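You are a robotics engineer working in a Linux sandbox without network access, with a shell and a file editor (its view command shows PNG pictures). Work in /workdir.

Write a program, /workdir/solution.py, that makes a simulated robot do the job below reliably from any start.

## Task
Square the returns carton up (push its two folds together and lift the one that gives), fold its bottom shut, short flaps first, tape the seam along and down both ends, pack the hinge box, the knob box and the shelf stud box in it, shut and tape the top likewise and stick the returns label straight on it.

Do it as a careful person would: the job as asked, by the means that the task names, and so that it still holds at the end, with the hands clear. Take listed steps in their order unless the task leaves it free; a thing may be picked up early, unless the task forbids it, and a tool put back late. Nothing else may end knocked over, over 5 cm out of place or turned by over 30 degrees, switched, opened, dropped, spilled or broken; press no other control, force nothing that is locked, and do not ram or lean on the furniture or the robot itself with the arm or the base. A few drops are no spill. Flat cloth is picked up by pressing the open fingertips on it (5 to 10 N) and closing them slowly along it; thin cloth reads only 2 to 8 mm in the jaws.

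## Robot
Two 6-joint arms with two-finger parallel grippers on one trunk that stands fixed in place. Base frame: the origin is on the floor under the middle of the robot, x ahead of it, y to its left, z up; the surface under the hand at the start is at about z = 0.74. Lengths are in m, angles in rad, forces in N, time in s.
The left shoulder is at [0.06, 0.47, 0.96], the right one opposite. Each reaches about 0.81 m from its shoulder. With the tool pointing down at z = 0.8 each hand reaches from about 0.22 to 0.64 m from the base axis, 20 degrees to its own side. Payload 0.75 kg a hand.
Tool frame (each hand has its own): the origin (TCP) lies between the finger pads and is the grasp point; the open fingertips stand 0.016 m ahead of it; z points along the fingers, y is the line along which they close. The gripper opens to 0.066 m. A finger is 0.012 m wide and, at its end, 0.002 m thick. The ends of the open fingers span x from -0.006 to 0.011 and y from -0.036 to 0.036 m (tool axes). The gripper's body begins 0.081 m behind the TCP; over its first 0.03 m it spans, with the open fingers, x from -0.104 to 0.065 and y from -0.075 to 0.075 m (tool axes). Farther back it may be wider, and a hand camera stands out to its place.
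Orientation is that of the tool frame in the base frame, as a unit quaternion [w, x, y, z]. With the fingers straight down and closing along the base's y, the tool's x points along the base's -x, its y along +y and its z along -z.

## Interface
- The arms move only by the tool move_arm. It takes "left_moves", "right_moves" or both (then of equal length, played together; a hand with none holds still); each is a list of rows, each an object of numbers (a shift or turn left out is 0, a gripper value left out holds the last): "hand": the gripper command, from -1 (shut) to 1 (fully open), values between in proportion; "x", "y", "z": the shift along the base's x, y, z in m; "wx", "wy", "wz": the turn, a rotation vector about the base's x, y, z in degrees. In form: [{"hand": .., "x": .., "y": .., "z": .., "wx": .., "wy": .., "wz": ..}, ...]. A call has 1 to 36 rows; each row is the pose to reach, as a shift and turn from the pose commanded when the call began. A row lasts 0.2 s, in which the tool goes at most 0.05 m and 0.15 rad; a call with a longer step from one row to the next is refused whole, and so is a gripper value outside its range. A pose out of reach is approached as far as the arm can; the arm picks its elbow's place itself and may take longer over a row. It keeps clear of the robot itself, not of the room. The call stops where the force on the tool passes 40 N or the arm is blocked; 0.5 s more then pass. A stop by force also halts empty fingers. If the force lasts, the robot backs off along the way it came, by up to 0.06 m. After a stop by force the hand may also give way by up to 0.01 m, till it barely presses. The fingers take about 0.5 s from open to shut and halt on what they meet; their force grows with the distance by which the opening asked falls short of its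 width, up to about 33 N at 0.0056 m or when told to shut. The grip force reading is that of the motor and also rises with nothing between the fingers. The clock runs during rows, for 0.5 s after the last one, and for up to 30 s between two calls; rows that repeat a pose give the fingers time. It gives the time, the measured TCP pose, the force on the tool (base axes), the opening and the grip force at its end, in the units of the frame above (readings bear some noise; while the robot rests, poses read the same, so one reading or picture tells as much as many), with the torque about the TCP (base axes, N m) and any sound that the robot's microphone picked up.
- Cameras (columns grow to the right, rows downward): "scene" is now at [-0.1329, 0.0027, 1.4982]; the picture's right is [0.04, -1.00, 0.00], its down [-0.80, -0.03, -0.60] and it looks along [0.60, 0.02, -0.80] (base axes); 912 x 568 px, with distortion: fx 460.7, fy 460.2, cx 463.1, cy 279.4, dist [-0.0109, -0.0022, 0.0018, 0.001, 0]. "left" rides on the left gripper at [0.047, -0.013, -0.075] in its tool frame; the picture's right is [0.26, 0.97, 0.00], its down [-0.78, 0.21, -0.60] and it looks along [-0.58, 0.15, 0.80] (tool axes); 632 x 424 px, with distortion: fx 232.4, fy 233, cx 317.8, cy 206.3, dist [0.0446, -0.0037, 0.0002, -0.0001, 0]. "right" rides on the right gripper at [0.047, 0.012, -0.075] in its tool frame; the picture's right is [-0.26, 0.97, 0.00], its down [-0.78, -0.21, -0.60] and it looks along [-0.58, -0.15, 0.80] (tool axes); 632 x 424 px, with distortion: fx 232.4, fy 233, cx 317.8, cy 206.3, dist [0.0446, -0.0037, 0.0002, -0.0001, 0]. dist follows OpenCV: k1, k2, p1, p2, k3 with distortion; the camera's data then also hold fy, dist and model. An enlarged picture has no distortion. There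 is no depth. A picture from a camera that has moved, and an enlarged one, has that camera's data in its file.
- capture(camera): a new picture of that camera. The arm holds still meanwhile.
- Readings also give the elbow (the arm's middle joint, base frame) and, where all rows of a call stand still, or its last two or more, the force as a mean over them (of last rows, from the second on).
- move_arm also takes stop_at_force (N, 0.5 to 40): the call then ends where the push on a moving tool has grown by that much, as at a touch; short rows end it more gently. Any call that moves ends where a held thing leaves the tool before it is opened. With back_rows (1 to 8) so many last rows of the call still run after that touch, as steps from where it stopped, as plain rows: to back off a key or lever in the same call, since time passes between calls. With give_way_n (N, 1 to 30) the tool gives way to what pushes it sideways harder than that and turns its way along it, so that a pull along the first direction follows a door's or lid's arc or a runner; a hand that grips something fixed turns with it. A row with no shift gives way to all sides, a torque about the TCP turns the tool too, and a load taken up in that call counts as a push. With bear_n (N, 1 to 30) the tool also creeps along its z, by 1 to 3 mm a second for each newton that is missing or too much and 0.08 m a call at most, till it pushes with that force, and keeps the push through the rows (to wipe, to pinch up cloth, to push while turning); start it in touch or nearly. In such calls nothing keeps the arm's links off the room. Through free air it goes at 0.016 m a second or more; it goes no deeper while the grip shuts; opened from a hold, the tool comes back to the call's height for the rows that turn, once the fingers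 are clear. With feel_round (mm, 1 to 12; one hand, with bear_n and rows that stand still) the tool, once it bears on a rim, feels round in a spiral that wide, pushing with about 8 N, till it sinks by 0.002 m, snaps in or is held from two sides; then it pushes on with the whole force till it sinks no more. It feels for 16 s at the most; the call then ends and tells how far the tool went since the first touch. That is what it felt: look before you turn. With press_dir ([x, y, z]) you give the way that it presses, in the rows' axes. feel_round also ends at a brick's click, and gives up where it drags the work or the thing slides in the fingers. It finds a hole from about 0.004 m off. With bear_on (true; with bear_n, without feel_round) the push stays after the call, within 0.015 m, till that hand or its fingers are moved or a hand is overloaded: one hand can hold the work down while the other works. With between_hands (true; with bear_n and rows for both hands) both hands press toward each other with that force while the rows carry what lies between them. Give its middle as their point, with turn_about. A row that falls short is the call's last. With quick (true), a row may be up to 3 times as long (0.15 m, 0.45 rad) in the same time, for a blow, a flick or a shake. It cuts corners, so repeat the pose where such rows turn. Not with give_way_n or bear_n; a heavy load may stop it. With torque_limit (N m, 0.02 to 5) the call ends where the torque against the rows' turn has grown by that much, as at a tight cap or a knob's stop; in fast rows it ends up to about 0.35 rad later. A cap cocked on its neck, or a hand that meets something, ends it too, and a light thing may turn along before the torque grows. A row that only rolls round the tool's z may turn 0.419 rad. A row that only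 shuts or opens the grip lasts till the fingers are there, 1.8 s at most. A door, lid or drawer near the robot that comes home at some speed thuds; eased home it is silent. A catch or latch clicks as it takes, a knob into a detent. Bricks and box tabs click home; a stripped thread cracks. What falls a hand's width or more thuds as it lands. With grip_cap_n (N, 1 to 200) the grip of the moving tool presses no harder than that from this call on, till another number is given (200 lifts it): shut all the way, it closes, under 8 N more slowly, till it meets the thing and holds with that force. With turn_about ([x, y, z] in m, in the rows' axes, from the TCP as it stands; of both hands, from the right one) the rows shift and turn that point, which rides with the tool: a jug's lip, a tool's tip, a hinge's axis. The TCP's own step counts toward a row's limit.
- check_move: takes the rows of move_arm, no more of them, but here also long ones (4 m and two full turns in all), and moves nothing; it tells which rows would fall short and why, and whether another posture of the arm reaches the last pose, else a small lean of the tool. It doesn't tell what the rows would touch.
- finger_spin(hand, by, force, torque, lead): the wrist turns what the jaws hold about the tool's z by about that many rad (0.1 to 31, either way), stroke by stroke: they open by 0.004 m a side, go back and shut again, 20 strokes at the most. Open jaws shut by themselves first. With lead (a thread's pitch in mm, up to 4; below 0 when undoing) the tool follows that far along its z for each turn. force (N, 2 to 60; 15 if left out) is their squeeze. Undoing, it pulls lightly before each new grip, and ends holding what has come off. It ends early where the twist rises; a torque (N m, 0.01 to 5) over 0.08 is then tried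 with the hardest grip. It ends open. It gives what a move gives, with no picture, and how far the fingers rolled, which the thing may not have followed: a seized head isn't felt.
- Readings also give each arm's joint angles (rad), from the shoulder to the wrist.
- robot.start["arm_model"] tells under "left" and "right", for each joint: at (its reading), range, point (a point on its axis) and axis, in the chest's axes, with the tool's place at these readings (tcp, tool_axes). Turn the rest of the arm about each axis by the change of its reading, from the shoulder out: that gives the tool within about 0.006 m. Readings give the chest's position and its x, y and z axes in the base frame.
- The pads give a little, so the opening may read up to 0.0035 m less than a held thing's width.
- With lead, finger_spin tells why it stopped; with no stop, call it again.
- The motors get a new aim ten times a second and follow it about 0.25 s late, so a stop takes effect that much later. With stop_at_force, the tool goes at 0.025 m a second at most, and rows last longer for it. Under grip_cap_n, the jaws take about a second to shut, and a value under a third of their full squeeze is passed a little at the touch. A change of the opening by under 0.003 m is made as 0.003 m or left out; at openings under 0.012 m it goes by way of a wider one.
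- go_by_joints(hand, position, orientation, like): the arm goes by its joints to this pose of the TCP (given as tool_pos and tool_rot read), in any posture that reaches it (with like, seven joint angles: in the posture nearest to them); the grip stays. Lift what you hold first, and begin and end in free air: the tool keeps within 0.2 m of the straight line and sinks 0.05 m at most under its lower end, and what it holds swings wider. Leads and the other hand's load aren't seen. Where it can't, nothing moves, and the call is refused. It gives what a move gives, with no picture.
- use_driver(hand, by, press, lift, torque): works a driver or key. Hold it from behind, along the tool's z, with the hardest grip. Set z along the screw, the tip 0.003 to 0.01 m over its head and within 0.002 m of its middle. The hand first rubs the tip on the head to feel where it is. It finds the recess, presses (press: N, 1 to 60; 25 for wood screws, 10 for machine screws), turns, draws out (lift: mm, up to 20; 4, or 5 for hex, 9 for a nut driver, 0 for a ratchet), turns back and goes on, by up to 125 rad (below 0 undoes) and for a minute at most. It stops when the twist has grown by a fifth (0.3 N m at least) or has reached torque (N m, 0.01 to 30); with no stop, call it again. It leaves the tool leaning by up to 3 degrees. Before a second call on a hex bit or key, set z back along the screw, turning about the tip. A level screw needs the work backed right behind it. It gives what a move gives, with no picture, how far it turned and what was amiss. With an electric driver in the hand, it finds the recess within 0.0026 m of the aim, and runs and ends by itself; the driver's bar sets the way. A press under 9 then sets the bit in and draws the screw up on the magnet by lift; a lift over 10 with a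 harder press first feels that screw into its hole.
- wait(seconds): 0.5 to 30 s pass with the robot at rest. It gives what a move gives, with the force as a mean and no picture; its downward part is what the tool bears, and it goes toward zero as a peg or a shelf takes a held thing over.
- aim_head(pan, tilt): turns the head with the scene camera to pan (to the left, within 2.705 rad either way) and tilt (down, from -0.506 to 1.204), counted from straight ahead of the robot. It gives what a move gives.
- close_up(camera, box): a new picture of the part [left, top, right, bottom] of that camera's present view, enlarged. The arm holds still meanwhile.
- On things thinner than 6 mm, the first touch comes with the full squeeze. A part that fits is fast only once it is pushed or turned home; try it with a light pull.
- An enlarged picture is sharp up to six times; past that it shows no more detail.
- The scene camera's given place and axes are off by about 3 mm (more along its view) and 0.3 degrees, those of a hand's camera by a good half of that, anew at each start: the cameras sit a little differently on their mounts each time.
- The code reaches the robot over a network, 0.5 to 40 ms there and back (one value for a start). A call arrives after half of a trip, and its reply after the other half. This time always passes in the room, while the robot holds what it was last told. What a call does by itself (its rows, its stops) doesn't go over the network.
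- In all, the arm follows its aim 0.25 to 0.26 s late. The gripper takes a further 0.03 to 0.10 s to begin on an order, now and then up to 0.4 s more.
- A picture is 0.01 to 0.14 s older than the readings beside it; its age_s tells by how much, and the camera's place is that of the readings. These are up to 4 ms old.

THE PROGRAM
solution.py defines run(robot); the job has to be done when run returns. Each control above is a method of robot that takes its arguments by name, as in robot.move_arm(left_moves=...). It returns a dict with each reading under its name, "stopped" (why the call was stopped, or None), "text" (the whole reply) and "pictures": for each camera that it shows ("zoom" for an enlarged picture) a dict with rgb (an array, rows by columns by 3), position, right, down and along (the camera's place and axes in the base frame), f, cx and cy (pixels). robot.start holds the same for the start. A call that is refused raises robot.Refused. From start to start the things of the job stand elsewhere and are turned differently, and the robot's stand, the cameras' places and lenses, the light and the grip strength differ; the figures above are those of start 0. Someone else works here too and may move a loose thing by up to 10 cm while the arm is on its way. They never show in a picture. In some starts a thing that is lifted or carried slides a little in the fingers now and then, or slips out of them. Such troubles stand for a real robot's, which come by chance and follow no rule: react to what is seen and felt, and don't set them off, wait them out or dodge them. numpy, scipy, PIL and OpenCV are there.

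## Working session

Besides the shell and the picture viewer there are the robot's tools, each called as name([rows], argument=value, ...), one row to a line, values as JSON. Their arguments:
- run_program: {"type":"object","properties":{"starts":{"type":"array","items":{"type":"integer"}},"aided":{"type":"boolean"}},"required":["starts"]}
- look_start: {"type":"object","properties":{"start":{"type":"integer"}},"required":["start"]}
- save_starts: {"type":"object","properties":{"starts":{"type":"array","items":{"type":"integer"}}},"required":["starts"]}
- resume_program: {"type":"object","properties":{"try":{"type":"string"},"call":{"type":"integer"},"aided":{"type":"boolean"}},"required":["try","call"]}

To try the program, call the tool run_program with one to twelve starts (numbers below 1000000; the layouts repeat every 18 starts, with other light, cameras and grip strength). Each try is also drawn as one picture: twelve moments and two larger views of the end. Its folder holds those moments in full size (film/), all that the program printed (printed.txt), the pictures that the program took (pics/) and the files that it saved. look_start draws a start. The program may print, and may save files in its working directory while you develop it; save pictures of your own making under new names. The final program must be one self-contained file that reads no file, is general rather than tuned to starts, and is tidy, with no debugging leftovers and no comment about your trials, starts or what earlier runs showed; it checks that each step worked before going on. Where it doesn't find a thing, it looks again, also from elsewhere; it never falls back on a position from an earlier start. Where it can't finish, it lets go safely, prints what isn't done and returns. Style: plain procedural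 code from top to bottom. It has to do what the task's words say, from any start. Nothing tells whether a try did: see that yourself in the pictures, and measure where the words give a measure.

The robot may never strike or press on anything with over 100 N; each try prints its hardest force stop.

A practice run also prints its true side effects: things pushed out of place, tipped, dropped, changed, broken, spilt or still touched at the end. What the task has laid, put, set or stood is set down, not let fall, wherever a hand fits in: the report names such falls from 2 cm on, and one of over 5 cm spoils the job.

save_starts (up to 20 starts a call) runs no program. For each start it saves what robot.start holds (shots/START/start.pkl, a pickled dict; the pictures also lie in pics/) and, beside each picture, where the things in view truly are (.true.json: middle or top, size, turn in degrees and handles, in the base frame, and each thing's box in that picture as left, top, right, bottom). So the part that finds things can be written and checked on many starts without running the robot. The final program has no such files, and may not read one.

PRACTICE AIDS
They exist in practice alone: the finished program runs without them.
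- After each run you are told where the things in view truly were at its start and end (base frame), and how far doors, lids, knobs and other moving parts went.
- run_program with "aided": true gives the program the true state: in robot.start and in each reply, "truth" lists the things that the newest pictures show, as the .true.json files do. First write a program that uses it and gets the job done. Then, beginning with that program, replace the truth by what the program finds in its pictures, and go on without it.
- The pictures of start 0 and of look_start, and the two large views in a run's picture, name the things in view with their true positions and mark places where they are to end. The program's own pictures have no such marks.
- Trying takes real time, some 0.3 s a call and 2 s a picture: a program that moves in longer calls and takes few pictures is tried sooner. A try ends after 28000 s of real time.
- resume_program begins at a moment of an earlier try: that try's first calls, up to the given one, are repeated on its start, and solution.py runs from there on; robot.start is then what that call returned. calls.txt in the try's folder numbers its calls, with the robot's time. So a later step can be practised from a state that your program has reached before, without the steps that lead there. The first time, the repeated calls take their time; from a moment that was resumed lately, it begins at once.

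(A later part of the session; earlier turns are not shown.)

```bash
cd /workdir && cat src/g_bottom.py src/j_pack.py src/k_label.py
```

```text
# ------------------------------------------------- squaring and the bottom

def drag_flat(goal, goal_yaw):
    """Slides the flat carton with a fingertip of each hand; if one cannot reach it, with the other's on its middle."""
    F, yaw = S['carton']

    def best_way(hand, spots):
        options = [[dragging(hand, F + (goal - F) * k * FLAT + turn(Z, yaw + (goal_yaw - yaw) * k) @ (*spot, 0.008), lean, swerve)
                    for k in np.linspace(0, 1, 4)] for lean in (20, 35, 50) for swerve in (0, 35, -35) for spot in spots]
        room, best = easiest(hand, options, obstacles('carton'))
        return room, hand, options[best]

    plans = [best_way(hand, [(-along * SIDE[hand], across) for across in (0, -0.085, 0.085) for along in (0.11, 0.15, 0.07)])
             for hand in HANDS]
    if min(plans)[0] < 0.003:
        plans = [max(best_way(hand, [(0, 0)]) for hand in HANDS)]
    ways = {hand: way for _, hand, way in plans}
    approach(**{hand: shifted(way[0], Z * 0.025) for hand, way in ways.items()})
    require(press(list(ways), 0.011), 'the fingertips have not met the flat carton')
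    ends = {hand: measured(hand)[0] + way[-1][0] - way[0][0] for hand, way in ways.items()}
    move(**{hand: [shifted(pose, aim(hand)[0] - way[0][0]) for pose in way[1:]] for hand, way in ways.items()}, speed=0.06)
    for _ in range(3):
        move(**{hand: aim(hand, np.clip(ends[hand] - measured(hand)[0], -0.015, 0.015) * FLAT) for hand in ways}, speed=0.06)
    move(**{hand: aim(hand, Z * 0.05 - lag(hand) * FLAT) for hand in ways})
    S['carton'] = at_height(goal, TABLE), goal_yaw if len(ways) == 2 else yaw


def place_flat():
    F, yaw = see_flat()
    goal, goal_yaw, best = choose(to_square, (-90, -80, -100), F, obstacles('carton'))
    for _ in range(5):
        if suits(to_square, F, yaw, best) and abs(yaw + 90) < 18:
            return
        drag_flat(goal, goal_yaw)
        F, yaw = see_flat()


def fold_span():
    """How far the fingertips of the two hands are apart."""
    tips = [p + R @ TIP for p, R, _ in map(measured, HANDS)]
    return np.linalg.norm(tips[0] - tips[1])


def close_in(u):
    """From a touch on the table, the fingertips skim it until the folds hold them back; pressed down they would stick."""
    floor = {hand: measured(hand)[0][2] for hand in HANDS}
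    nudge(HANDS, Z * 0.005)
    for _ in range(24):
        steps = {}
        for hand in HANDS:
            inward, height = u * SIDE[hand], measured(hand)[0][2] - floor[hand]
            push = lag(hand) @ inward
            if push < 0.013 or height < 0.0005:
                steps[hand] = aim(hand, inward * 0.004 * (push < 0.013) + Z * (0.0018 - height))
        if not steps:
            return
        move(**steps, speed=0.03)


def push_folds():
    """Pushes the two folds together and lifts the right one, until the carton opens into a tube."""
    place_flat()
    F, yaw = S['carton']
    u = heading(yaw)
    approach(*[shifted(pose, Z * 0.028) for pose in at_folds(F, yaw, 0.016)])
    require(press(HANDS, 0.005), 'the fingertips have not met the table')
    close_in(u)
    move(right=aim('right', Z * 0.085 - u * 0.016), speed=0.06)
    span = fold_span()
    for _ in range(20):
        relief = (force('left') - u * (force('left') @ u) - Z * 7) * 0.0003
        if fold_span() < span - 0.01 or not move(aim('left', u * 0.002 + relief), aim('right', Z * 0.001 - u * 0.004),
                                                 speed=0.012):
            break
    move(aim('left', (0.008 - lag('left') @ u) * u), aim('right', (-0.012 - lag('right') @ u) * u), speed=0.05)
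    (left, R, _), (right, _, _) = measured('left'), measured('right')
    F = at_height(left + R @ TIP + u * 0.185, TABLE)
    F += heading(yaw + 90) * ((right - left) @ heading(yaw + 90))
    retrim('left', aim('left')[0] - at_folds(F, yaw, 0)[0][0])
    S['trim']['right'] = -u * 0.008, S['trim']['right'][1]
    require(move_both([at_folds(F, yaw, 0, skew) for skew in (42, 55, 70, 80, 88)], speed=0.05), 'the folds do not give')
    call('wait', seconds=20)
    move(aim('left', Z * 0.05 - u * 0.04), [at_folds(F, yaw, 0.005, skew)[1] for skew in (70, 55)]
         + [at_folds(F, yaw, 0.04, 45)[1]], speed=0.08)
    S['carton'] = F, yaw
    require(see_lying(48) > 28, 'the carton has stayed flat')


def see_lying(skew):
    return see_carton(lambda x, y, yaw, skew: lying_panels(*(vec(x, y, 0) + heading(yaw) * 0.075 * (cos(skew) - 1))[:2], yaw, skew),
                      TABLE, (skew,), (10,))[0]


def stand_up():
    """Lifts the lying tube by its upper bottom flap and stands it on its top flaps."""
    stand_clear(['left'])
    skew = see_lying(48)
    F, yaw = S['carton']
    O = choose(to_stand, [-90], F, obstacles('carton'))[0] + BOTTOM
    hinge = upper_hinge(F, yaw, skew)
    pinch = on_flap(hinge, yaw, 45, 0.8)
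    over_edge = hinge - heading(yaw + 90) * 0.058 + Z * 0.004, pinch[1], 0.8
    approach(right=shifted(over_edge, -0.045 * pinch[1][:, 2] - heading(yaw + 90) * 0.01))
    move(right=over_edge, speed=0.08)
    move(right=[on_flap(hinge, yaw, 20, -1)[:1] + (pinch[1], -1)] + [gripping(pinch, -1)] * 4, speed=0.04, grip_cap_n=20)
    way = standing_up(O, skew)
    half = (pinch[0] + way[0][0]) / 2 + Z * 0.01, part_turn(pinch[1], way[0][1], 0.5), -1
    require(move(right=[half] + way, speed=0.08), 'the tube has caught on something')
    grip(['right'], 0.3)
    move(right=raised('right', aim('right'), 0.05))
    S['carton'], S['skew'] = (O, -90), skew
    stand_clear(['right'])


def make_square():
    """Pinches both short flaps and bends the walls past square, by more than they spring back.

    The tube is left a shade over square: from there it cannot sag back under the push on its flaps.
    """
    spring, rest = 60, 93
    skew, bends = see_tube(S['skew'])
    goal, _, best = choose(to_fold_short, [-90], S['carton'][0], obstacles('carton'))
    for _ in range(6):
        O, yaw = S['carton']
        if abs(skew - rest - 0.5) < 3 and suits(to_fold_short, O, yaw, best):
            return
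        pair = short_flap_pinch(O, yaw, skew, 12, 0.5, bends)
        approach(*[shifted(pose, Z * 0.048) for pose in pair])
        move_both([pair], speed=0.08)
        landed = min(lag(hand)[2] for hand in HANDS) < -0.02
        if not landed:
            grip(HANDS, -1)
        held = not landed and min(opening(hand) for hand in HANDS) > 0.001
        if held:
            bend = lambda *angles: move_both([short_flap_pinch(goal + BOTTOM + Z * 0.005, -90, angle, 3, -1)
                                              for angle in angles], speed=0.1)
            if skew < rest - 2.5:
                require(bend((skew + 90) / 2, 90, 90 + spring / 2, 90 + spring), 'the walls do not give')
                call('wait', seconds=15)
                bend(90 + spring / 2)
                spring = min(spring + 6, 70)
            bend(rest)
            nudge(HANDS, -Z * 0.007)
            S['carton'], skew = (goal + BOTTOM, -90), rest
        grip(HANDS, 0.3)
        move(*[raised(hand, aim(hand), 0.05) for hand in HANDS])
        stand_clear()
        skew, bends = see_tube(skew)
    require(abs(skew - 90) < 7, 'the carton does not stay square')


def lay_short_flaps():
    """Lays the short bottom flaps down with open fingers, which keep the loose tube square meanwhile."""
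    see_tube(93)
    O, yaw = S['carton']
    folds = first_folds(O, yaw)
    approach(*[shifted(pose, Z * 0.04) for pose in folds[0]])
    require(move_both(folds, speed=0.07), 'the short flaps do not give')
    call('wait', seconds=5)
    move_both([folding(O, heading(yaw), 0.11, *stage) for stage in ((100, 0.04, 38), (70, 0.045, 38), (35, 0.06, 38),
                                                                    (-10, 0.08, 38))], speed=0.1)
    S['flaps'] = 0, 70


def sink_short_flaps():
    """Bends the short bottom flaps far in and holds them, so that they spring back no higher than level."""
    folds = deep_folds(*see_standing())
    approach(*[shifted(pose, Z * 0.03) for pose in folds[0]])
    require(move_both(folds, speed=0.06), 'the short flaps do not give')
    call('wait', seconds=20)
    move_both([folds[3], folds[1], [shifted(pose, Z * 0.04) for pose in folds[0]]], speed=0.1)
    S['flaps'] = 0, 90


# ------------------------------------------------------ turning and shutting

def stroke(goal_yaw, over, goal):
    """Takes the carton by two corners, slides it to over and turns it toward goal_yaw; once there, slides it to goal."""
    O, yaw = S['carton']
    shut = min(S['flaps']) >= 90
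    corner, by = max(((a, np.clip(a + goal_yaw - yaw, min(a, 42), max(a, 138)) - a)
                      for a in yaw + 45 + 90 * np.arange(-8, 9) if 35 < a < 145),
                     key=lambda option: abs(option[1]) - 0.01 * abs(option[0] - 90))
    last = abs(yaw + by - goal_yaw) < 1
    over, goal = (O + goal) / 2 if last and abs(by) < 30 else over, at_height(goal if last else over, O[2])
    stage = lambda place, turned, gap: turning(at_height(place, O[2]), yaw + turned, corner + turned, gap, shut)
    approach(*stage(O, 0, 0.028))
    move_both([stage(O, 0, 0.008)], speed=0.08)
    pinch_between(heading(corner), 0.011 if shut else 0.005)
    gap = (aim('left')[0] - aim('right')[0] - np.subtract(*[pose[0] for pose in stage(O, 0, 0)])) @ heading(corner) / 2
    require(move_both([stage(over, by * k, gap) for k in np.linspace(0, 1, 2 + int(abs(by) / 12))]
                      + [stage(goal, by, gap)], speed=0.08), 'the carton does not slide')
    miss = np.mean([pose[0] - measured(hand)[0] for hand, pose in zip(HANDS, stage(goal, by, gap))], axis=0)
    move_both([stage(goal + miss, by, gap), stage(goal + miss / 2, by, 0.035)], speed=0.08)
    S['carton'] = goal, yaw + by


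def arrange(needs, yaws, extra=0):
    """Slides and turns the standing carton until it suits a step; extra turns it end for end on the way."""
    O, yaw = see_standing()
    blocks = obstacles('carton')
    over = choose(to_turn(O[2], min(S['flaps']) >= 90), [0], O, blocks)[0]
    goal, goal_yaw, best = choose(needs, yaws, O, blocks)
    ends = 180 * np.floor((yaw - goal_yaw + 100) / 180) + extra
    for _ in range(8):
        by = goal_yaw + ends - yaw
        if (abs(by) < 6 and np.linalg.norm(goal - O * FLAT) < 0.009
                or abs(by) < (25 if len(yaws) > 1 else 6) and suits(needs, O, yaw - ends, best)):
            break
        persist(stroke, goal_yaw + ends, over, goal)
        halfway = (yaw + 2 * S['carton'][1]) / 3
        O, yaw = see_standing()
        yaw = halfway + wrap(yaw - halfway, 180)
        S['carton'] = O, yaw
    require(abs(goal_yaw + ends - yaw) < 30, 'the carton does not turn')
    S['carton'] = O, yaw - ends
    return S['carton']


def spread_flaps():
    """Bends the long flaps outward, so that the hands can reach into the carton from its sides."""
    O, yaw = see_standing()
    spreads = spreading(O, yaw)
    approach(*spreads[0])
    require(move_both(spreads[1:], speed=0.08), 'the long flaps do not spread')
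    call('wait', seconds=2)
    move_both([beside(O, yaw, 0.13, 0.07, 35), beside(O, yaw, 0.15, 0.14, 40)], speed=0.12)
    S['flaps'] = -62, S['flaps'][1]


def fold_short():
    """Bends the short flaps far in and holds them, so that they spring back no higher than level."""
    O, yaw = see_standing()
    folds = short_folds(O, yaw)
    approach(*[shifted(pose, Z * 0.045) for pose in folds[0]])
    bear_through(folds, 0.05)
    down = all(measured(hand)[0][2] < pose[0][2] + 0.012 for hand, pose in zip(HANDS, folds[-1]))
    call('wait', seconds=20 if down else 0.5)
    for hand in HANDS:
        S['trim'][hand] = Z * 0.008, S['trim'][hand][1]
    move_both([folds[-4], folds[-7], [shifted(pose, Z * 0.06) for pose in folds[-10]]], speed=0.1)
    S['flaps'] = S['flaps'][0], 90 if down else 50
    require(down, 'a short flap has not gone down')


def push_long(folds, trouble, keeper=None):
    """Takes the hands through folds of the long flaps and, but for a keeper, back to beside the carton."""
    trim = dict(S['trim'])
    require(bear_through(folds, 0.055), trouble)
    back = folds[-4::-3] + [closing(*S['carton'], -45)]
    leaving = {hand: [pair[i] for pair in back] for i, hand in enumerate(HANDS) if hand != keeper}
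    S['trim'].update({hand: trim[hand] for hand in leaving})
    move(**leaving, speed=0.12)


def hold_seam():
    """While the right hand keeps its long flap down, the left lays the other one down and takes both over."""
    O, yaw = see_standing()
    n = heading(yaw + 90)
    move(left=[shifted(holding_seam(O, yaw, 0.075), n * 0.09), holding_seam(O, yaw, 0.075)], speed=0.12)
    settle(['left'])
    move(left=holding_seam(O, yaw, 0.02), speed=0.05)
    move(left=retrim('left', (aim('left')[0] - measured('left')[0]) * FLAT), speed=0.05)
    move(left=holding_seam(O, yaw, -0.018), speed=0.05)
    move(right=[aim('right', Z * 0.06 - n * 0.02), aim('right', Z * 0.1 - n * 0.11)], speed=0.12)
    S['flaps'] = 90, 90
    O, yaw = see_standing()
    p, R, _ = measured('left')
    tips = p + R @ TIP_EDGE - lid(O)
    if tips @ heading(yaw + 90) > -0.003 or tips[2] > 0.016 or flap_raised():
        S['flaps'] = 38, 90
        raise RuntimeError('a long flap has sprung up')
    S['busy']['left'] = 'seam'


def flap_raised():
    """Whether the carton looks more as if a long flap had sprung up than as if it were shut."""
    (O, yaw), picture = S['carton'], look_close(lid(S['carton'][0]), 0.46)
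    shut, *sprung = [find_carton(picture, lambda x, y, yaw: standing_panels(O[2], x, y, yaw, 90, *flaps, 90, 90),
                                 (O[0], O[1], yaw), (0.01, 0.01, 4))[1] for flaps in ((90, 90), (40, 90), (90, 40), (15, 90), (90, 15))]
    return max(sprung) > shut + 0.012


def fold_long():
    """Folds the long flaps down and leaves the left hand on them.

    Pushed from one side, a steep flap would tip the carton over; pushed both at once all the way, one would
    give and the carton slide off that way. So they are started together and then bent one at a time.
    """
    folds = long_folds(*see_standing())
    approach(*folds[0])
    if S['flaps'][0] < 12:
        S['flaps'] = 0, 80
        push_long(folds[1:], 'the long flaps jam on the short ones')
        S['flaps'] = 12, 90
        see_standing()
    push_long([closing(*S['carton'], angle, 'right') for angle in range(0, 85, 7)], 'the left long flap does not give')
    S['flaps'] = 25, 90
    see_standing()
    push_long([closing(*S['carton'], angle, 'left') for angle in range(0, 97, 8)], 'the right long flap does not give', 'right')
    S['flaps'] = 60, 90
    hold_seam()


# ---------------------------------------------------------------- packing

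def turn_over():
    """Lifts the carton between the hands, rolls it upright and sets it down where it is to be packed."""
    if S['carton'][0][2] == BOTTOM_UP:
        goal, goal_yaw, _ = choose(to_pack, SEAM_YAWS, S['carton'][0], obstacles('carton'))
        O, yaw = arrange(to_lift, [goal_yaw])
        goal = goal + TOP
        way = flipping(O, goal, yaw, -0.016)
        approach(*rolling_over(O, yaw, 180, 0.03, -10))
        require(move_both(way[:1], speed=0.04), 'the hands have caught on the carton')
        require(move_both(way[1:-2], speed=0.08, spin=29), 'the carton has caught on something')
        S['carton'], S['flaps'] = (goal, yaw), (0, 0)
        if move_both(way[-2:-1], speed=0.07):
            move_both(way[-1:], speed=0.04)
        move_both([rolling_over(goal + Z * up, yaw, 0, gap, pitch) for up, gap, pitch in ((0.002, 0.03, 10), (0.14, 0.05, 40))],
                  speed=0.08)
    O, yaw = see_standing()
    if len(find_tape(look_close(O + Z * 0.1, 0.26), at_height(O, BOTTOM_UP), yaw)[0]) < 4:
        S['carton'], S['flaps'] = (at_height(O, BOTTOM_UP), yaw), (90, 90)
        raise RuntimeError('the carton has not turned over')


def pack_box(name, along, above):
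    see_box(name)
    for _ in range(3):
        if box_grasp('left', *S[name], obstacles(name))[0] > 0.002 or not shift_box(name):
            break
    take_box('left', name, box_grasp('left', *S[name], obstacles(name))[1])
    O, yaw = see_standing()
    way = entering(O, yaw)
    travel(left=way[0])
    require(move(left=way[1:] + [in_carton(O, yaw, along / 2, 0.085)], speed=0.12), 'the %s has slipped' % name)
    settle(['left'])
    move(left=in_carton(O, yaw, along, 0.045 + above / 2), speed=0.08)
    settle(['left'])
    set_down('left', in_carton(O, yaw, along, above))
    move(left=[in_carton(O, yaw, along, 0.045 + above / 2), in_carton(O, yaw, along / 2, 0.085)] + way[::-1], speed=0.14)


# --------------------------------------------------------------- the label

def take_label():
    """Pinches the label's free end, peels it off its feeder and brings it over the carton."""
    stand_clear()
    label, (O, yaw) = see_label(), see_standing()
    ways = [[at_feeder(label, along + S['label depth'], above, pitch, swerve) for along, above in (
        (-0.025, 0.008), (0.015, -0.001), (0.009, 0.004), (-0.004, 0.028), (-0.034, 0.12))]
        for swerve in (0, -15, 15) for pitch in (25, 35, 45)]
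    way = ways[easiest('left', ways, obstacles('feeder'), 0.012)[1]]
    travel(left=way[0])
    found = find_label(look('left'))
    require(found and np.linalg.norm(found[0] - label[0]) < 0.022, 'the label is not before the hand')
    move(left=way[1], speed=0.05)
    settle(['left'])
    grip(['left'], -1)
    S['busy']['left'], S['load']['left'] = 'label', [vec(x, y * z, z) for x in (-0.04, 0.04) for y in (-0.2, 0.2) for z in (0.02, 0.11)]
    move(left=[gripping(pose, -1) for pose in way[2:]], speed=0.04)
    swerve = wrap(bearing(way[0][1][:, 2]) - label[1])
    travel(left=holding_label(label_spot(O, yaw) - heading(yaw) * 0.055 + Z * 0.085, yaw + swerve, 20, -1))
    left_behind = find_label(look_close(label[0], 0.3))
    if left_behind and np.linalg.norm(left_behind[0] - label[0]) < 0.04:
        S['label depth'] += 0.005
        raise RuntimeError('the fingers have missed the label')


def stick_label():
    """Lays the label on the lid, aligned by sight, sticks its far end down, lets go and presses it on all along."""
    O, yaw = S['carton']
    u, n, spot = heading(yaw), heading(yaw + 90), label_spot(O, yaw)
    nudge(['left'], -Z * 0.074, speed=0.05)
    middle, lies = find_laid_label(look_close(spot, 0.22), spot) or (spot, yaw)
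    if abs(lies - yaw) > 4 or abs((spot - middle) @ n) > 0.008:
        (p, R, _), aslant = aim('left'), turn(Z, yaw - lies)
        pose = middle + n * ((spot - middle) @ n) + aslant @ (p - middle), aslant @ R, None
        move(left=[aim('left', Z * 0.06), shifted(pose, Z * 0.06), pose], speed=0.05)
    travel(right=dabbing(spot + u * 0.04 + Z * 0.025, yaw))
    require(press(['right'], 0.012), 'the fingertip has missed the label')
    grip(['left'], -0.6)
    p, R, _ = aim('left')
    move(left=[(p + (Z * 0.003 - u * 0.014) * k, turn(n, 5 * k) @ R, None) for k in (1, 2, 3)], speed=0.04)
    S['busy']['left'], S['load']['left'] = None, ()
    nudge(['left'], Z * 0.06, speed=0.06)
    stand_clear(['left'])
    for along in (0.02, 0, -0.02, -0.04, 0.05):
        move(right=[aim('right', Z * 0.05), dabbing(spot + u * along + Z * 0.012, yaw)], speed=0.1)
        press(['right'], 0.012)
    nudge(['right'], Z * 0.07)
    stand_clear(['right'])
    O, yaw = see_standing()
    found = find_laid_label(look_close(lid(O), 0.26), label_spot(O, yaw))
    require(found, 'the label is not on the carton')
    require(abs(wrap(found[1] - yaw, 180)) < 10, 'the label has gone on crooked')
```

```bash
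cd /workdir && cat src/h_tape.py src/i_tape.py
```

```text
# ---------------------------------------------------------------- the tape

def gun_way(gun):
    """The way of rolling this gun upright that suits the right arm."""
    ways = [rolling_up(gun, swerve) for swerve in (-30, -45, -15, -60, 0)]
    return ways[easiest('right', ways, obstacles('gun'))[1]]


def carry_gun(poses, **options):
    require(move(right=poses, **options) and opening('right') > 0.01, 'the tape gun has slipped or caught')


def grip_gun(gun, pose):
    """Grips the handle of the lying gun in a pose, once the hand's camera has shown that the gun is still there."""
    travel(right=gripping(shifted(pose, Z * 0.07), 0.6))
    found = find_gun(look('right'))
    require(not found or same_lie(found, gun, 0.02, 9), 'the tape gun has been moved')
    move(right=shifted(gripping(pose, 0.6), Z * 0.032), speed=0.1)
    settle(['right'])
    require(lower('right', pose), 'a finger has landed on the tape gun')
    grip(['right'], -1)
    require(0.011 < opening('right') < 0.024, 'the fingers have missed the handle of the tape gun')
    del S['blocks']['gun']


def same_lie(a, b, shift, turned):
    """Whether the gun lies on the same side in both places, and no more than this shifted and turned."""
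    return a[3] == b[3] and np.hypot(a[0] - b[0], a[1] - b[1]) < shift and abs(wrap(a[2] - b[2])) < turned


def hang_gun(goal):
    """Lifts the gun by the end of its handle, so that it swings down, and lays it at goal, on either side."""
    gun = see_gun()
    ways = [hanging(gun, (goal[0], goal[1], goal[2] + askew, goal[3]), side, lean)
            for askew in (0, 16, -16) for lean in (0, 20, -20) for side in (1, -1)]
    room, best = easiest('right', ways, obstacles('gun'))
    require(room > -0.005, 'the tape gun lies out of reach')
    way = ways[best]
    grip_gun(gun, way[0])
    S['busy']['right'] = 'hanging gun'
    carry_gun(way[1:3], speed=0.1)
    S['load']['right'] = (drum(-Z * 0.17, 0.07, 0.26) @ way[2][1])
    travel(right=way[3])
    for pose in way[4:]:
        carry_gun(pose, speed=0.07)
        require(lag('right')[2] > -0.02, 'the tape gun does not lie down')
    grip(['right'], 0.6)
    S['busy']['right'], S['load']['right'] = None, ()
    nudge(['right'], Z * 0.08)
    stand_clear(['right'])
    return see_gun()


def fetch_gun():
    """Brings the gun back to its place after a fall. Where somebody else has moved it, that is its place."""
    before, gun = S['tape gun'], see_gun()
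    if 'gun home' not in S or not S['gun astray'] and not same_lie(before, gun, 0.02, 9):
        S['gun home'] = gun
    for _ in range(3):
        if not same_lie(gun, S['gun home'], 0.03, 24):
            S['gun astray'] = True
            gun = hang_gun(S['gun home'])
    require(gun[3] == S['gun home'][3], 'the tape gun does not turn over')
    S['gun astray'] = False
    return gun


def take_gun():
    gun, S['gun in hand'] = fetch_gun(), GUN_AS_TAKEN
    way = gun_way(gun)
    grip_gun(gun, way[0])
    S['busy']['right'], S['load']['right'], S['gun astray'] = 'tape gun', gun_load(), True
    carry_gun(way[1:], spin=24)


def put_gun_back():
    S['gun in hand'] = GUN_AS_TAKEN
    way = gun_way(S['gun home'])
    travel(right=way[-1])
    carry_gun([shifted(pose, Z * 0.002) for pose in way[-2::-1]], speed=0.08, spin=24)
    grip(['right'], 0.4)
    S['busy']['right'], S['load']['right'] = None, ()
    nudge(['right'], Z * 0.08)
    stand_clear(['right'])
    fetch_gun()


def roller_point():
    p, R, _ = measured('right')
    return p + R @ roller_in_hand()


def twist():
    """The torque that the roller's load puts on the grip: above zero on the lid, below zero on the far wall."""
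    return S['reading']['right_ft_torque'] @ heading(S['carton'][1] + 90)


def sight_gun(touching=False):
    """Measures from the head how far aside the gun hangs in the hand; with the roller on the lid, also where it is."""
    p, R, _ = measured('right')
    offset, in_hand = gun_in_hand()
    picture, n = look_close(p + R @ offset, 0.36), heading(S['carton'][1] + 90)
    found = find_hanging_gun(picture, p + R @ offset, R @ in_hand)
    require(found, 'the tape gun is not in the hand')
    seen, hangs = found
    level = lid(S['carton'][0])[2] + 0.012 if touching else roller_point()[2]
    shift = on_level(picture, project(picture, seen), level) - roller_point()
    roller = roller_point() + n * (shift @ n) + Z * shift[2]
    S['gun in hand'] = R.T @ (roller - hangs @ ROLLER - p), R.T @ hangs
    S['load']['right'] = gun_load()


def land_roller():
    """Presses the roller on the far half of the seam, and learns from that where it really is."""
    travel(right=taping(*S['carton'], 0.07, 0.055))
    sight_gun()
    carry_gun(taping(*S['carton'], 0.07, 0.035), speed=0.1)
    settle(['right'])
    for _ in range(18):
        if twist() > ROLLING_TWIST - 0.07:
            return sight_gun(touching=True)
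        carry_gun(aim('right', -Z * np.clip(0.02 * (ROLLING_TWIST - twist()), 0.003, 0.006)), speed=0.05)
    raise RuntimeError('the roller has not met the lid')


def tape_top(first, last):
    """Rolls along the seam out to first and back to last, with an even push, and steers the roller as it goes."""
    O, yaw = S['carton']
    u, n = heading(yaw), heading(yaw + 90)
    land_roller()
    landed = lag('right')
    for along, way in ((first, 1), (last, -1)):
        for _ in range(16):
            miss, given = lid(O) + u * along - roller_point(), lag('right') - landed
            lacking = min(0.015 * (ROLLING_TWIST - twist()), 0.012 + given[2], 0.004)
            if miss @ u * way < 0.004 or miss[2] > (-0.004 if way > 0 else 0.004) or abs(given @ u) > 0.025:
                break
            carry_gun(aim('right', -Z * lacking + n * 0.6 * (miss @ n) + u * np.clip(miss @ u, -0.012, 0.012)), speed=0.05)
    carry_gun(aim('right', Z * 0.075 - (lag('right') - landed) * FLAT), speed=0.1)


def tape_wall():
    """Backs the carton with the left hand, presses the roller on the far wall and rolls it down.

    The gun leans so that its weight adds to the push, which a weak grip alone could not bear. The arm gives
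    most across its own length, so the push is aimed that way lest the roller drift aside.
    """
    O, yaw = S['carton']
    u, n = heading(yaw), heading(yaw + 90)
    land_roller()
    carry_gun([taping(O, yaw, *spot) for spot in ((0.07, 0.045), (0.146, 0.04, WALL_TILT))], speed=0.1)
    if S['busy']['left']:
        nudge(['left'], Z * 0.05)
        S['busy']['left'] = None
    travel(left=backing(O, yaw, 0.02))
    move(backing(O, yaw, -0.002), taping(O, yaw, 0.146, -0.006, WALL_TILT), speed=0.08)
    settle(['right'])
    soft = heading(bearing(roller_point() - shoulder('right')) + 90)
    push = -(soft * (soft @ u) + 0.2 * u) / ((soft @ u) ** 2 + 0.2)
    sinking, gripped, wanted = False, opening('right'), twist() - WALL_TWIST
    for _ in range(40):
        miss = lid(O) - Z * 0.006 - roller_point()
        if opening('right') - gripped > (0.0028 if sinking else 0.0015) or miss @ u > -0.07:
            wanted = max(wanted, twist())
        lacking = twist() - wanted
        sinking = sinking or lacking < 0.05
        if miss[2] > 0.038:
            break
        step = push * np.clip(0.02 * lacking, -0.002, 0.005) if sinking or lacking < 0.75 else -u * 0.005
        carry_gun(aim('right', step + n * 0.4 * (miss @ n) + Z * (-0.005 if sinking else 0.5 * miss[2])), speed=0.05)
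    S['trim']['right'] = Z * GUN_SAG, S['trim']['right'][1]
    carry_gun([taping(O, yaw, *spot) for spot in ((0.15, -0.04, WALL_TILT), (0.15, 0.05, WALL_TILT), (0.08, 0.08, 95))], speed=0.1)
    move(left=[backing(O, yaw, 0.015), shifted(backing(O, yaw, 0.015), Z * 0.06)], speed=0.1)


def tape_gaps():
    """Looks at the seam: the places along its top that lack tape, and whether the near wall has its tape."""
    O, yaw = see_standing()
    return find_tape(look_close(lid(O), 0.26), O, yaw)


def tape_half(wall):
    """Tapes the gaps in the far half of the seam, while the left hand holds the carton, and if asked the far wall."""
    gaps = [along for along in tape_gaps()[0] if along > 0]
    if S['busy']['left']:
        nudge(['left'], -Z * max(0.018 + lag('left')[2], 0), speed=0.05)
    elif gaps:
        hold_carton()
    take_gun()
    for beyond in (0.006, 0.01, 0.014):
        if gaps:
            tape_top(max(gaps) + beyond, min(gaps) - beyond)
            O, yaw = S['carton']
            carry_gun(shifted(taping(O, yaw, 0.1, 0.07), -heading(yaw + 90) * 0.08))
            gaps = [along for along in tape_gaps()[0] if along > 0]
    require(len(gaps) < 3, 'the tape does not take')
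    if wall:
        see_standing()
        tape_wall()
    put_gun_back()


def hold_carton():
    approach(left=holding_seam(*see_standing(), 0.025))
    require(press(['left'], 0.018), 'the left hand has missed the carton')
    S['busy']['left'] = 'seam'


def tape_seam():
    """Tapes the far half, turns the carton end for end and goes on so, until both ends have been seen taped."""
    far_wall, far_gaps = False, True
    for _ in range(8):
        if far_gaps or not far_wall:
            persist(tape_half, not far_wall, hands=['right'])
            let_go(['left'])
        stand_clear()
        gaps, near_wall = tape_gaps()
        if far_wall and near_wall and not gaps:
            return
        arrange(to_tape(S['carton'][0][2]), SEAM_YAWS, 180)
        far_wall, far_gaps = near_wall, any(along < 0 for along in gaps)
    raise RuntimeError('the tape has gaps')
```

run_program(starts=[0,3,4,7,9,12], aided=true)

```text
start 0: the program ran to its end; ended at 1504 s after 1290 calls; force stops 1, the hardest at 43 N; side effects: none; picture: runs/135_start0/film.png
truly, at the start (base frame, m): returns carton middle [0.375, -0.132, 0.742], turned -90.0 degrees; hinge box middle [0.338, 0.208, 0.759], turned -56.0 degrees; returns carton inside top [0.331, -0.133, 0.818], turned -90.0 degrees; knob box middle [0.325, 0.058, 0.759], turned 24.0 degrees; shelf stud box middle [0.531, 0.038, 0.754], turned 117.0 degrees; returns label middle [0.523, 0.204, 0.815], turned -117.0 degrees; returns carton left wall middle [0.375, -0.097, 0.748], turned to 2.0 degrees (shut 90.0, open 0.0); returns carton left bottom flap middle [0.29, -0.098, 0.748], turned to 0.0 degrees (shut 90.0, open 0.0); returns carton front bottom flap middle [0.287, -0.133,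 0.742], turned to 0.0 degrees (shut 90.0, open 0.0); label feeder middle [0.546, 0.193, 0.777], turned -117.0 degrees; returns carton left top flap middle [0.46, -0.097, 0.748], turned to 0.0 degrees (shut 90.0, open 0.0); returns carton front top flap middle [0.464, -0.132, 0.742], turned to 0.0 degrees (shut 90.0, open 0.0); returns carton back wall middle [0.376, -0.282, 0.751], turned to 178.0 degrees (shut 90.0, open 0.0); returns carton back bottom flap middle [0.288, -0.283, 0.751], turned to 0.0 degrees (shut 90.0, open 0.0); returns carton back top flap middle [0.465, -0.282, 0.751], turned to 0.0 degrees (shut 90.0, open 0.0)
truly, at the end (base frame, m): returns carton middle [0.39, -0.079, 0.792], turned 163.0 degrees; returns label middle [0.522, 0.208, 0.815], turned -119.0 degrees; blue tape gun middle [0.498, -0.542, 0.769], turned 10.0 degrees
truly, parts that move: returns carton left wall turns from 90 (shut) to 0 (open) degrees: 2 at the start, 2 to 135 on the way, 91.2 at the end; returns carton left bottom flap turns from 90 (shut) to 0 (open) degrees: 0 at the start, -8.8 to 151.7 on the way, 89.7 at the end; returns carton front bottom flap turns from 90 (shut) to 0 (open) degrees: 0 at the start, -0.2 to 90.4 on the way, 90 at the end; returns carton left top flap turns from 90 (shut) to 0 (open) degrees: 0 at the start, -1.5 to 151.7 on the way, 91.7 at the end; returns carton front top flap turns from 90 (shut) to 0 (open) degrees: 0 at the start, -115.1 to 90.3 on the way, 90.1 at the end; returns carton back wall turns from 90 (shut) to 0 (open) degrees: 178 at the start, 45 to 178 on the way, 88.8 at the end; returns carton back bottom flap turns from 90 (shut) to 0 (open) degrees: 0 at the start, -9.6 to 90.5 on the way, 90 at the end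; returns carton back top flap turns from 90 (shut) to 0 (open) degrees: 0 at the start, -114 to 90.4 on the way, 90.3 at the end
   STOP #263 stopped in row 3 (left hand): the force on the tool passed its limit at 43 N (the readings are from after the stop); the commanded pose i
Trying again, because the right long flap does not give
Trying again, because the label is not before the hand
Trying again, because the label is not before the hand
Stopped, because the label is not before the hand. Not done: labelling it.

start 3: the program ran to its end; ended at 2036 s after 1849 calls; force stops 0; side effects: none; picture: runs/135_start3/film.png
truly, at the start (base frame, m): returns carton middle [0.389, -0.041, 0.742], turned -114.0 degrees; hinge box middle [0.442, 0.133, 0.759], turned -9.0 degrees; returns carton inside top [0.348, -0.023, 0.818], turned -114.0 degrees; knob box middle [0.26, 0.187, 0.759], turned -75.0 degrees; shelf stud box middle [0.32, 0.311, 0.754], turned -73.0 degrees; returns label middle [0.451, 0.263, 0.815], turned -75.0 degrees; label feeder middle [0.476, 0.269, 0.777], turned -75.0 degrees; returns carton left wall middle [0.403, -0.008, 0.748], turned to 2.0 degrees (shut 90.0, open 0.0); returns carton left bottom flap middle [0.326, 0.026, 0.748], turned to 0.0 degrees (shut 90.0, open 0.0); returns carton front bottom flap middle [0.308, -0.005, 0.742], turned to 0.0 degrees (shut 90.0, open 0.0); returns carton back wall middle [0.329, -0.178, 0.751], turned to 178.0 degrees (shut 90.0, open 0.0); returns carton back bottom flap middle [0.247, -0.142, 0.751], turned to 0.0 degrees (shut 90.0, open 0.0); returns carton left top flap middle [0.481, -0.043, 0.748], turned to 0.0 degrees (shut 90.0, open 0.0); returns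 carton front top flap middle [0.47, -0.077, 0.742], turned to 0.0 degrees (shut 90.0, open 0.0); returns carton back top flap middle [0.41, -0.214, 0.751], turned to 0.0 degrees (shut 90.0, open 0.0); leaflet middle [0.702, -0.026, 0.873], turned -94.0 degrees
truly, at the end (base frame, m): returns carton middle [0.385, -0.055, 0.792], turned 161.0 degrees; returns label middle [0.451, 0.263, 0.815], turned -75.0 degrees; blue tape gun middle [0.364, -0.4, 0.769], turned -1.0 degrees
truly, parts that move: returns carton left wall turns from 90 (shut) to 0 (open) degrees: 2 at the start, 2 to 135 on the way, 87.4 at the end; returns carton left bottom flap turns from 90 (shut) to 0 (open) degrees: 0 at the start, -8 to 150.2 on the way, 89.7 at the end; returns carton front bottom flap turns from 90 (shut) to 0 (open) degrees: 0 at the start, -0.1 to 90.3 on the way, 90 at the end; returns carton back wall turns from 90 (shut) to 0 (open) degrees: 178 at the start, 45 to 178 on the way, 92.6 at the end; returns carton back bottom flap turns from 90 (shut) to 0 (open) degrees: 0 at the start, -10.1 to 90.4 on the way, 90 at the end; returns carton left top flap turns from 90 (shut) to 0 (open) degrees: 0 at the start, -1.4 to 158.2 on the way, 95.5 at the end; returns carton front top flap turns from 90 (shut) to 0 (open) degrees: 0 at the start, -111.7 to 90.5 on the way, 89.8 at the end; returns carton back top flap turns from 90 (shut) to 0 (open) degrees: 0 at the start, -117.3 to 90.4 on the way, 89.8 at the end
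   MOVED #114 shelf stud box [  9. -74.   0.] 1 hand 0.08
Trying again, because the shelf stud box is not under the hand
Trying again, because the label is not before the hand
Trying again, because the label is not before the hand
Stopped, because the label is not before the hand. Not done: labelling it.

start 4: the program ran to its end; ended at 473 s after 359 calls; force stops 0; side effects: none; picture: runs/135_start4/film.png
truly, at the start (base frame, m): hinge box middle [0.503, 0.21, 0.759], turned -86.0 degrees; returns carton inside top [0.389, -0.153, 0.818], turned -91.0 degrees; knob box middle [0.385, 0.104, 0.759], turned 10.0 degrees; shelf stud box middle [0.616, 0.061, 0.754], turned -178.0 degrees; returns label middle [0.605, 0.189, 0.815], turned -106.0 degrees; returns carton left bottom flap middle [0.349, -0.117, 0.748], turned to 0.0 degrees (shut 90.0, open 0.0); returns carton front bottom flap middle [0.345, -0.152, 0.742], turned to 0.0 degrees (shut 90.0, open 0.0); returns carton left wall middle [0.434, -0.118, 0.748], turned to 2.0 degrees (shut 90.0, open 0.0); returns carton back bottom flap middle [0.343, -0.302, 0.751], turned to 0.0 degrees (shut 90.0, open 0.0); returns carton left top flap middle [0.519, -0.12, 0.748], turned to 0.0 degrees (shut 90.0, open 0.0); returns carton front top flap middle [0.523, -0.155, 0.742], turned to 0.0 degrees (shut 90.0, open 0.0); returns carton back wall middle [0.432, -0.303, 0.751], turned to 178.0 degrees (shut 90.0, open 0.0); returns carton back top flap middle [0.52, -0.305, 0.751], turned to 0.0 degrees (shut 90.0, open 0.0)
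truly, at the end (base frame, m): returns carton middle [0.474, 0.094, 0.939], turned -42.0 degrees; hinge box middle [0.561, 0.44, 0.759], turned -150.0 degrees; knob box middle [0.398, 0.442, 0.759], turned -149.0 degrees; shelf stud box middle [0.559, 0.32, 0.754], turned -150.0 degrees; blue tape gun middle [0.516, -0.514, 0.769], turned 7.0 degrees
truly, parts that move: returns carton left bottom flap turns from 90 (shut) to 0 (open) degrees: 0 at the start, -9.8 to 146.4 on the way, 88.2 at the end; returns carton front bottom flap turns from 90 (shut) to 0 (open) degrees: 0 at the start, -0.4 to 37.1 on the way, 11.1 at the end; returns carton left wall turns from 90 (shut) to 0 (open) degrees: 2 at the start, 2 to 135 on the way, 87.4 at the end; returns carton back bottom flap turns from 90 (shut) to 0 (open) degrees: 0 at the start, -7.1 to 80.9 on the way, 44.5 at the end; returns carton left top flap turns from 90 (shut) to 0 (open) degrees: 0 at the start, -1.3 to 0 on the way, -1.1 at the end; returns carton front top flap turns from 90 (shut) to 0 (open) degrees: 0 at the start, -1 to 3.9 on the way, 0 at the end; returns carton back wall turns from 90 (shut) to 0 (open) degrees: 178 at the start, 45 to 178 on the way, 92.6 at the end; returns carton back top flap turns from 90 (shut) to 0 (open) degrees: 0 at the start, -1.4 to 5.4 on the way, 1.5 at the end
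   MOVED #85 hinge box [29. 35.  0.] 0 hand 0.07
   MOVED #86 hinge box [20. 25.  0.] -1 hand 0.07
Trying again, because the hinge box is not under the hand
Trying again, because I cannot find the carton
Trying again, because I cannot find the carton
Stopped, because I cannot find the carton. Not done: folding its bottom shut, taping its bottom, packing the boxes, folding its top shut, taping its t

start 7: the program ran to its end; ended at 805 s after 583 calls; force stops 2, the hardest at 40 N; side effects: none; picture: runs/135_start7/film.png
truly, at the start (base frame, m): returns carton middle [0.456, -0.183, 0.742], turned -58.0 degrees; hinge box middle [0.47, 0.157, 0.759], turned 29.0 degrees; returns carton inside top [0.419, -0.207, 0.818], turned -58.0 degrees; knob box middle [0.495, 0.004, 0.759], turned 178.0 degrees; shelf stud box middle [0.642, -0.072, 0.754], turned 24.0 degrees; returns label middle [0.66, 0.116, 0.815], turned -66.0 degrees; returns carton front bottom flap middle [0.381, -0.231, 0.742], turned to 0.0 degrees (shut 90.0, open 0.0); returns carton left bottom flap middle [0.366, -0.199, 0.748], turned to 0.0 degrees (shut 90.0, open 0.0); returns carton left wall middle [0.438, -0.154, 0.748], turned to 2.0 degrees (shut 90.0, open 0.0); returns carton back bottom flap middle [0.461, -0.358, 0.751], turned to 0.0 degrees (shut 90.0, open 0.0); returns carton back wall middle [0.536, -0.31, 0.751], turned to 178.0 degrees (shut 90.0, open 0.0); returns carton left top flap middle [0.51, -0.108, 0.748], turned to 0.0 degrees (shut 90.0, open 0.0); returns carton front top flap middle [0.532, -0.136, 0.742], turned to 0.0 degrees (shut 90.0, open 0.0); returns carton back top flap middle [0.611, -0.263, 0.751], turned to 0.0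 degrees (shut 90.0, open 0.0); label feeder middle [0.684, 0.127, 0.777], turned -66.0 degrees
truly, at the end (base frame, m): returns carton middle [0.452, 0.093, 0.895], turned -14.0 degrees; hinge box middle [0.477, 0.381, 0.759], turned -150.0 degrees; knob box middle [0.543, 0.3, 0.759], turned -150.0 degrees; shelf stud box middle [0.377, 0.31, 0.754], turned -146.0 degrees; returns label middle [0.661, 0.116, 0.815], turned -66.0 degrees; blue tape gun middle [0.571, -0.606, 0.769], turned -8.0 degrees
truly, parts that move: returns carton front bottom flap turns from 90 (shut) to 0 (open) degrees: 0 at the start, -0.2 to 31.9 on the way, 10.7 at the end; returns carton left bottom flap turns from 90 (shut) to 0 (open) degrees: 0 at the start, -8.9 to 150.3 on the way, 89.5 at the end; returns carton left wall turns from 90 (shut) to 0 (open) degrees: 2 at the start, 2 to 135 on the way, 87.4 at the end; returns carton back bottom flap turns from 90 (shut) to 0 (open) degrees: 0 at the start, -10.3 to 85 on the way, 35.2 at the end; returns carton back wall turns from 90 (shut) to 0 (open) degrees: 178 at the start, 45 to 178 on the way, 92.6 at the end; returns carton left top flap turns from 90 (shut) to 0 (open) degrees: 0 at the start, -1.6 to 3.1 on the way, 0.3 at the end; returns carton front top flap turns from 90 (shut) to 0 (open) degrees: 0 at the start, -0.3 to 34.4 on the way, 16.6 at the end; returns carton back top flap turns from 90 (shut) to 0 (open) degrees: 0 at the start, -0.5 to 5.4 on the way, 0.8 at the end
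 has been moved
Trying again, because the carton has been moved
   STOP #436 stopped in row 1 (right hand): the force on the tool passed its limit at 40 N (the readings are from after the stop); the commanded pose 
Trying again, because the carton has been moved
Trying again, because the carton has been moved
Trying again, because the carton has been moved
Trying again, because the carton has been moved
Trying again, because the carton does not turn
Trying again, because the carton has been moved
Trying again, because the carton has been moved
Stopped, because the carton has been moved. Not done: folding its bottom shut, taping its bottom, packing the boxes, folding its top shut, taping its

start 9: the program ran to its end; ended at 1693 s after 1406 calls; force stops 0; side effects: none; picture: runs/135_start9/film.png
truly, at the start (base frame, m): returns carton middle [0.306, -0.247, 0.742], turned -90.0 degrees; hinge box middle [0.245, 0.158, 0.759], turned -104.0 degrees; returns carton inside top [0.262, -0.247, 0.818], turned -90.0 degrees; knob box middle [0.239, -0.03, 0.759], turned 106.0 degrees; shelf stud box middle [0.402, -0.079, 0.754], turned -24.0 degrees; returns label middle [0.365, 0.119, 0.815], turned -54.0 degrees; label feeder middle [0.386, 0.134, 0.777], turned -54.0 degrees; returns carton back top flap middle [0.395, -0.397, 0.751], turned to 0.0 degrees (shut 90.0, open 0.0); leaflet middle [0.609, -0.269, 0.873], turned -92.0 degrees; returns carton back wall middle [0.306, -0.397, 0.751], turned to 178.0 degrees (shut 90.0, open 0.0); returns carton front top flap middle [0.395, -0.247, 0.742], turned to 0.0 degrees (shut 90.0, open 0.0); returns carton left top flap middle [0.391, -0.212, 0.748], turned to 0.0 degrees (shut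 90.0, open 0.0); returns carton back bottom flap middle [0.217, -0.397, 0.751], turned to 0.0 degrees (shut 90.0, open 0.0); returns carton left wall middle [0.307, -0.212, 0.748], turned to 2.0 degrees (shut 90.0, open 0.0); returns carton left bottom flap middle [0.222, -0.212, 0.748], turned to 0.0 degrees (shut 90.0, open 0.0); returns carton front bottom flap middle [0.218, -0.247, 0.742], turned to 0.0 degrees (shut 90.0, open 0.0)
truly, at the end (base frame, m): returns carton middle [0.352, -0.043, 0.792], turned -7.0 degrees; knob box middle [0.348, -0.112, 0.8], turned 87.0 degrees; returns label middle [0.361, 0.122, 0.815], turned -56.0 degrees; blue tape gun middle [0.358, -0.658, 0.769], turned -12.0 degrees
truly, parts that move: returns carton back top flap turns from 90 (shut) to 0 (open) degrees: 0 at the start, -109.7 to 90.5 on the way, 90.2 at the end; returns carton back wall turns from 90 (shut) to 0 (open) degrees: 178 at the start, 45 to 178 on the way, 91 at the end; returns carton front top flap turns from 90 (shut) to 0 (open) degrees: 0 at the start, -112.3 to 90.5 on the way, 90.1 at the end; returns carton left top flap turns from 90 (shut) to 0 (open) degrees: 0 at the start, -1.5 to 157.9 on the way, 95.5 at the end; returns carton back bottom flap turns from 90 (shut) to 0 (open) degrees: 0 at the start, -10.1 to 90.4 on the way, 90 at the end; returns carton left wall turns from 90 (shut) to 0 (open) degrees: 2 at the start, 2 to 135 on the way, 89 at the end; returns carton left bottom flap turns from 90 (shut) to 0 (open) degrees: 0 at the start, -9.2 to 151.5 on the way, 89.7 at the end; returns carton front bottom flap turns from 90 (shut) to 0 (open) degrees: 0 at the start, -1.1 to 90.4 on the way, 90 at the end
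Trying again, because a long flap has sprung up
Trying again, because the carton has been moved
Trying again, because the carton has been moved
Trying again, because an arm falls short
Stopped, because an arm falls short. Not done: taping its top, labelling it.

start 12: the program ran to its end; ended at 1686 s after 1470 calls; force stops 1, the hardest at 40 N; side effects: none; picture: runs/135_start12/film.png
truly, at the start (base frame, m): hinge box middle [0.503, -0.082, 0.759], turned -149.0 degrees; returns carton inside top [0.468, -0.253, 0.818], turned -110.0 degrees; knob box middle [0.487, 0.038, 0.759], turned 85.0 degrees; shelf stud box middle [0.358, -0.124, 0.754], turned -162.0 degrees; returns label middle [0.578, 0.049, 0.815], turned -80.0 degrees; returns carton back bottom flap middle [0.376, -0.379, 0.751], turned to 0.0 degrees (shut 90.0, open 0.0); returns carton back wall middle [0.459, -0.409, 0.751], turned to 178.0 degrees (shut 90.0, open 0.0); returns carton right bottom flap middle [0.368, -0.414, 0.744], turned to -0.0 degrees (shut 90.0, open 0.0); returns carton front bottom flap middle [0.426, -0.238, 0.742], turned to 0.0 degrees (shut 90.0, open 0.0); returns carton left bottom flap middle [0.441, -0.206, 0.748], turned to 0.0 degrees (shut 90.0, open 0.0); returns carton back top flap middle [0.543, -0.439, 0.751], turned to 0.0 degrees (shut 90.0, open 0.0); returns carton left wall middle [0.521, -0.235, 0.748], turned to 2.0 degrees (shut 90.0, open 0.0); returns carton front top flap middle [0.593, -0.298, 0.742], turned to 0.0 degrees (shut 90.0, open 0.0); returns carton left top flap middle [0.601, -0.263, 0.748], turned to 0.0 degrees (shut 90.0, open 0.0); label feeder middle [0.604, 0.053, 0.777], turned -80.0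 degrees; blue tape gun middle [0.494, -0.665, 0.769], turned 3.0 degrees
truly, at the end (base frame, m): returns carton middle [0.369, -0.134, 0.792], turned 156.0 degrees; returns label middle [0.576, 0.067, 0.815], turned -117.0 degrees; blue tape gun middle [0.498, -0.655, 0.769], turned 4.0 degrees
truly, parts that move: returns carton back bottom flap turns from 90 (shut) to 0 (open) degrees: 0 at the start, -9.9 to 90.3 on the way, 90 at the end; returns carton back wall turns from 90 (shut) to 0 (open) degrees: 178 at the start, 45 to 178 on the way, 90.2 at the end; returns carton right bottom flap turns from 90 (shut) to 0 (open) degrees: -0 at the start, -12.5 to 151.6 on the way, 89.7 at the end; returns carton front bottom flap turns from 90 (shut) to 0 (open) degrees: 0 at the start, -0.9 to 90.3 on the way, 90 at the end; returns carton left bottom flap turns from 90 (shut) to 0 (open) degrees: 0 at the start, -8.1 to 144.6 on the way, 89.7 at the end; returns carton back top flap turns from 90 (shut) to 0 (open) degrees: 0 at the start, -95.6 to 90.4 on the way, 90.2 at the end; returns carton left wall turns from 90 (shut) to 0 (open) degrees: 2 at the start, 2 to 135 on the way, 89.8 at the end; returns carton front top flap turns from 90 (shut) to 0 (open) degrees: 0 at the start, -106.9 to 90.3 on the way, 90.1 at the end
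 has been moved
   STOP #878 stopped in row 1 (left hand): the held thing left the tool; the commanded pose is now the measured one
Trying again, because an arm was stopped on its way
   STOP #960 stopped in row 3 (left hand): the held thing left the tool; the commanded pose is now the measured one
Trying again, because the knob box has slipped
   MOVED #1005 hinge box [-13.  -1.   0.] -3 hand 0.17
   MOVED #1005 knob box [-13.   0.   0.] -2 hand 0.15
   MOVED #1005 shelf stud box [-13.   2.   0.] -3 hand 0.16
Trying again, because the label is not before the hand
Trying again, because the label is not before the hand
Stopped, because the label is not before the hand. Not done: labelling it.
```

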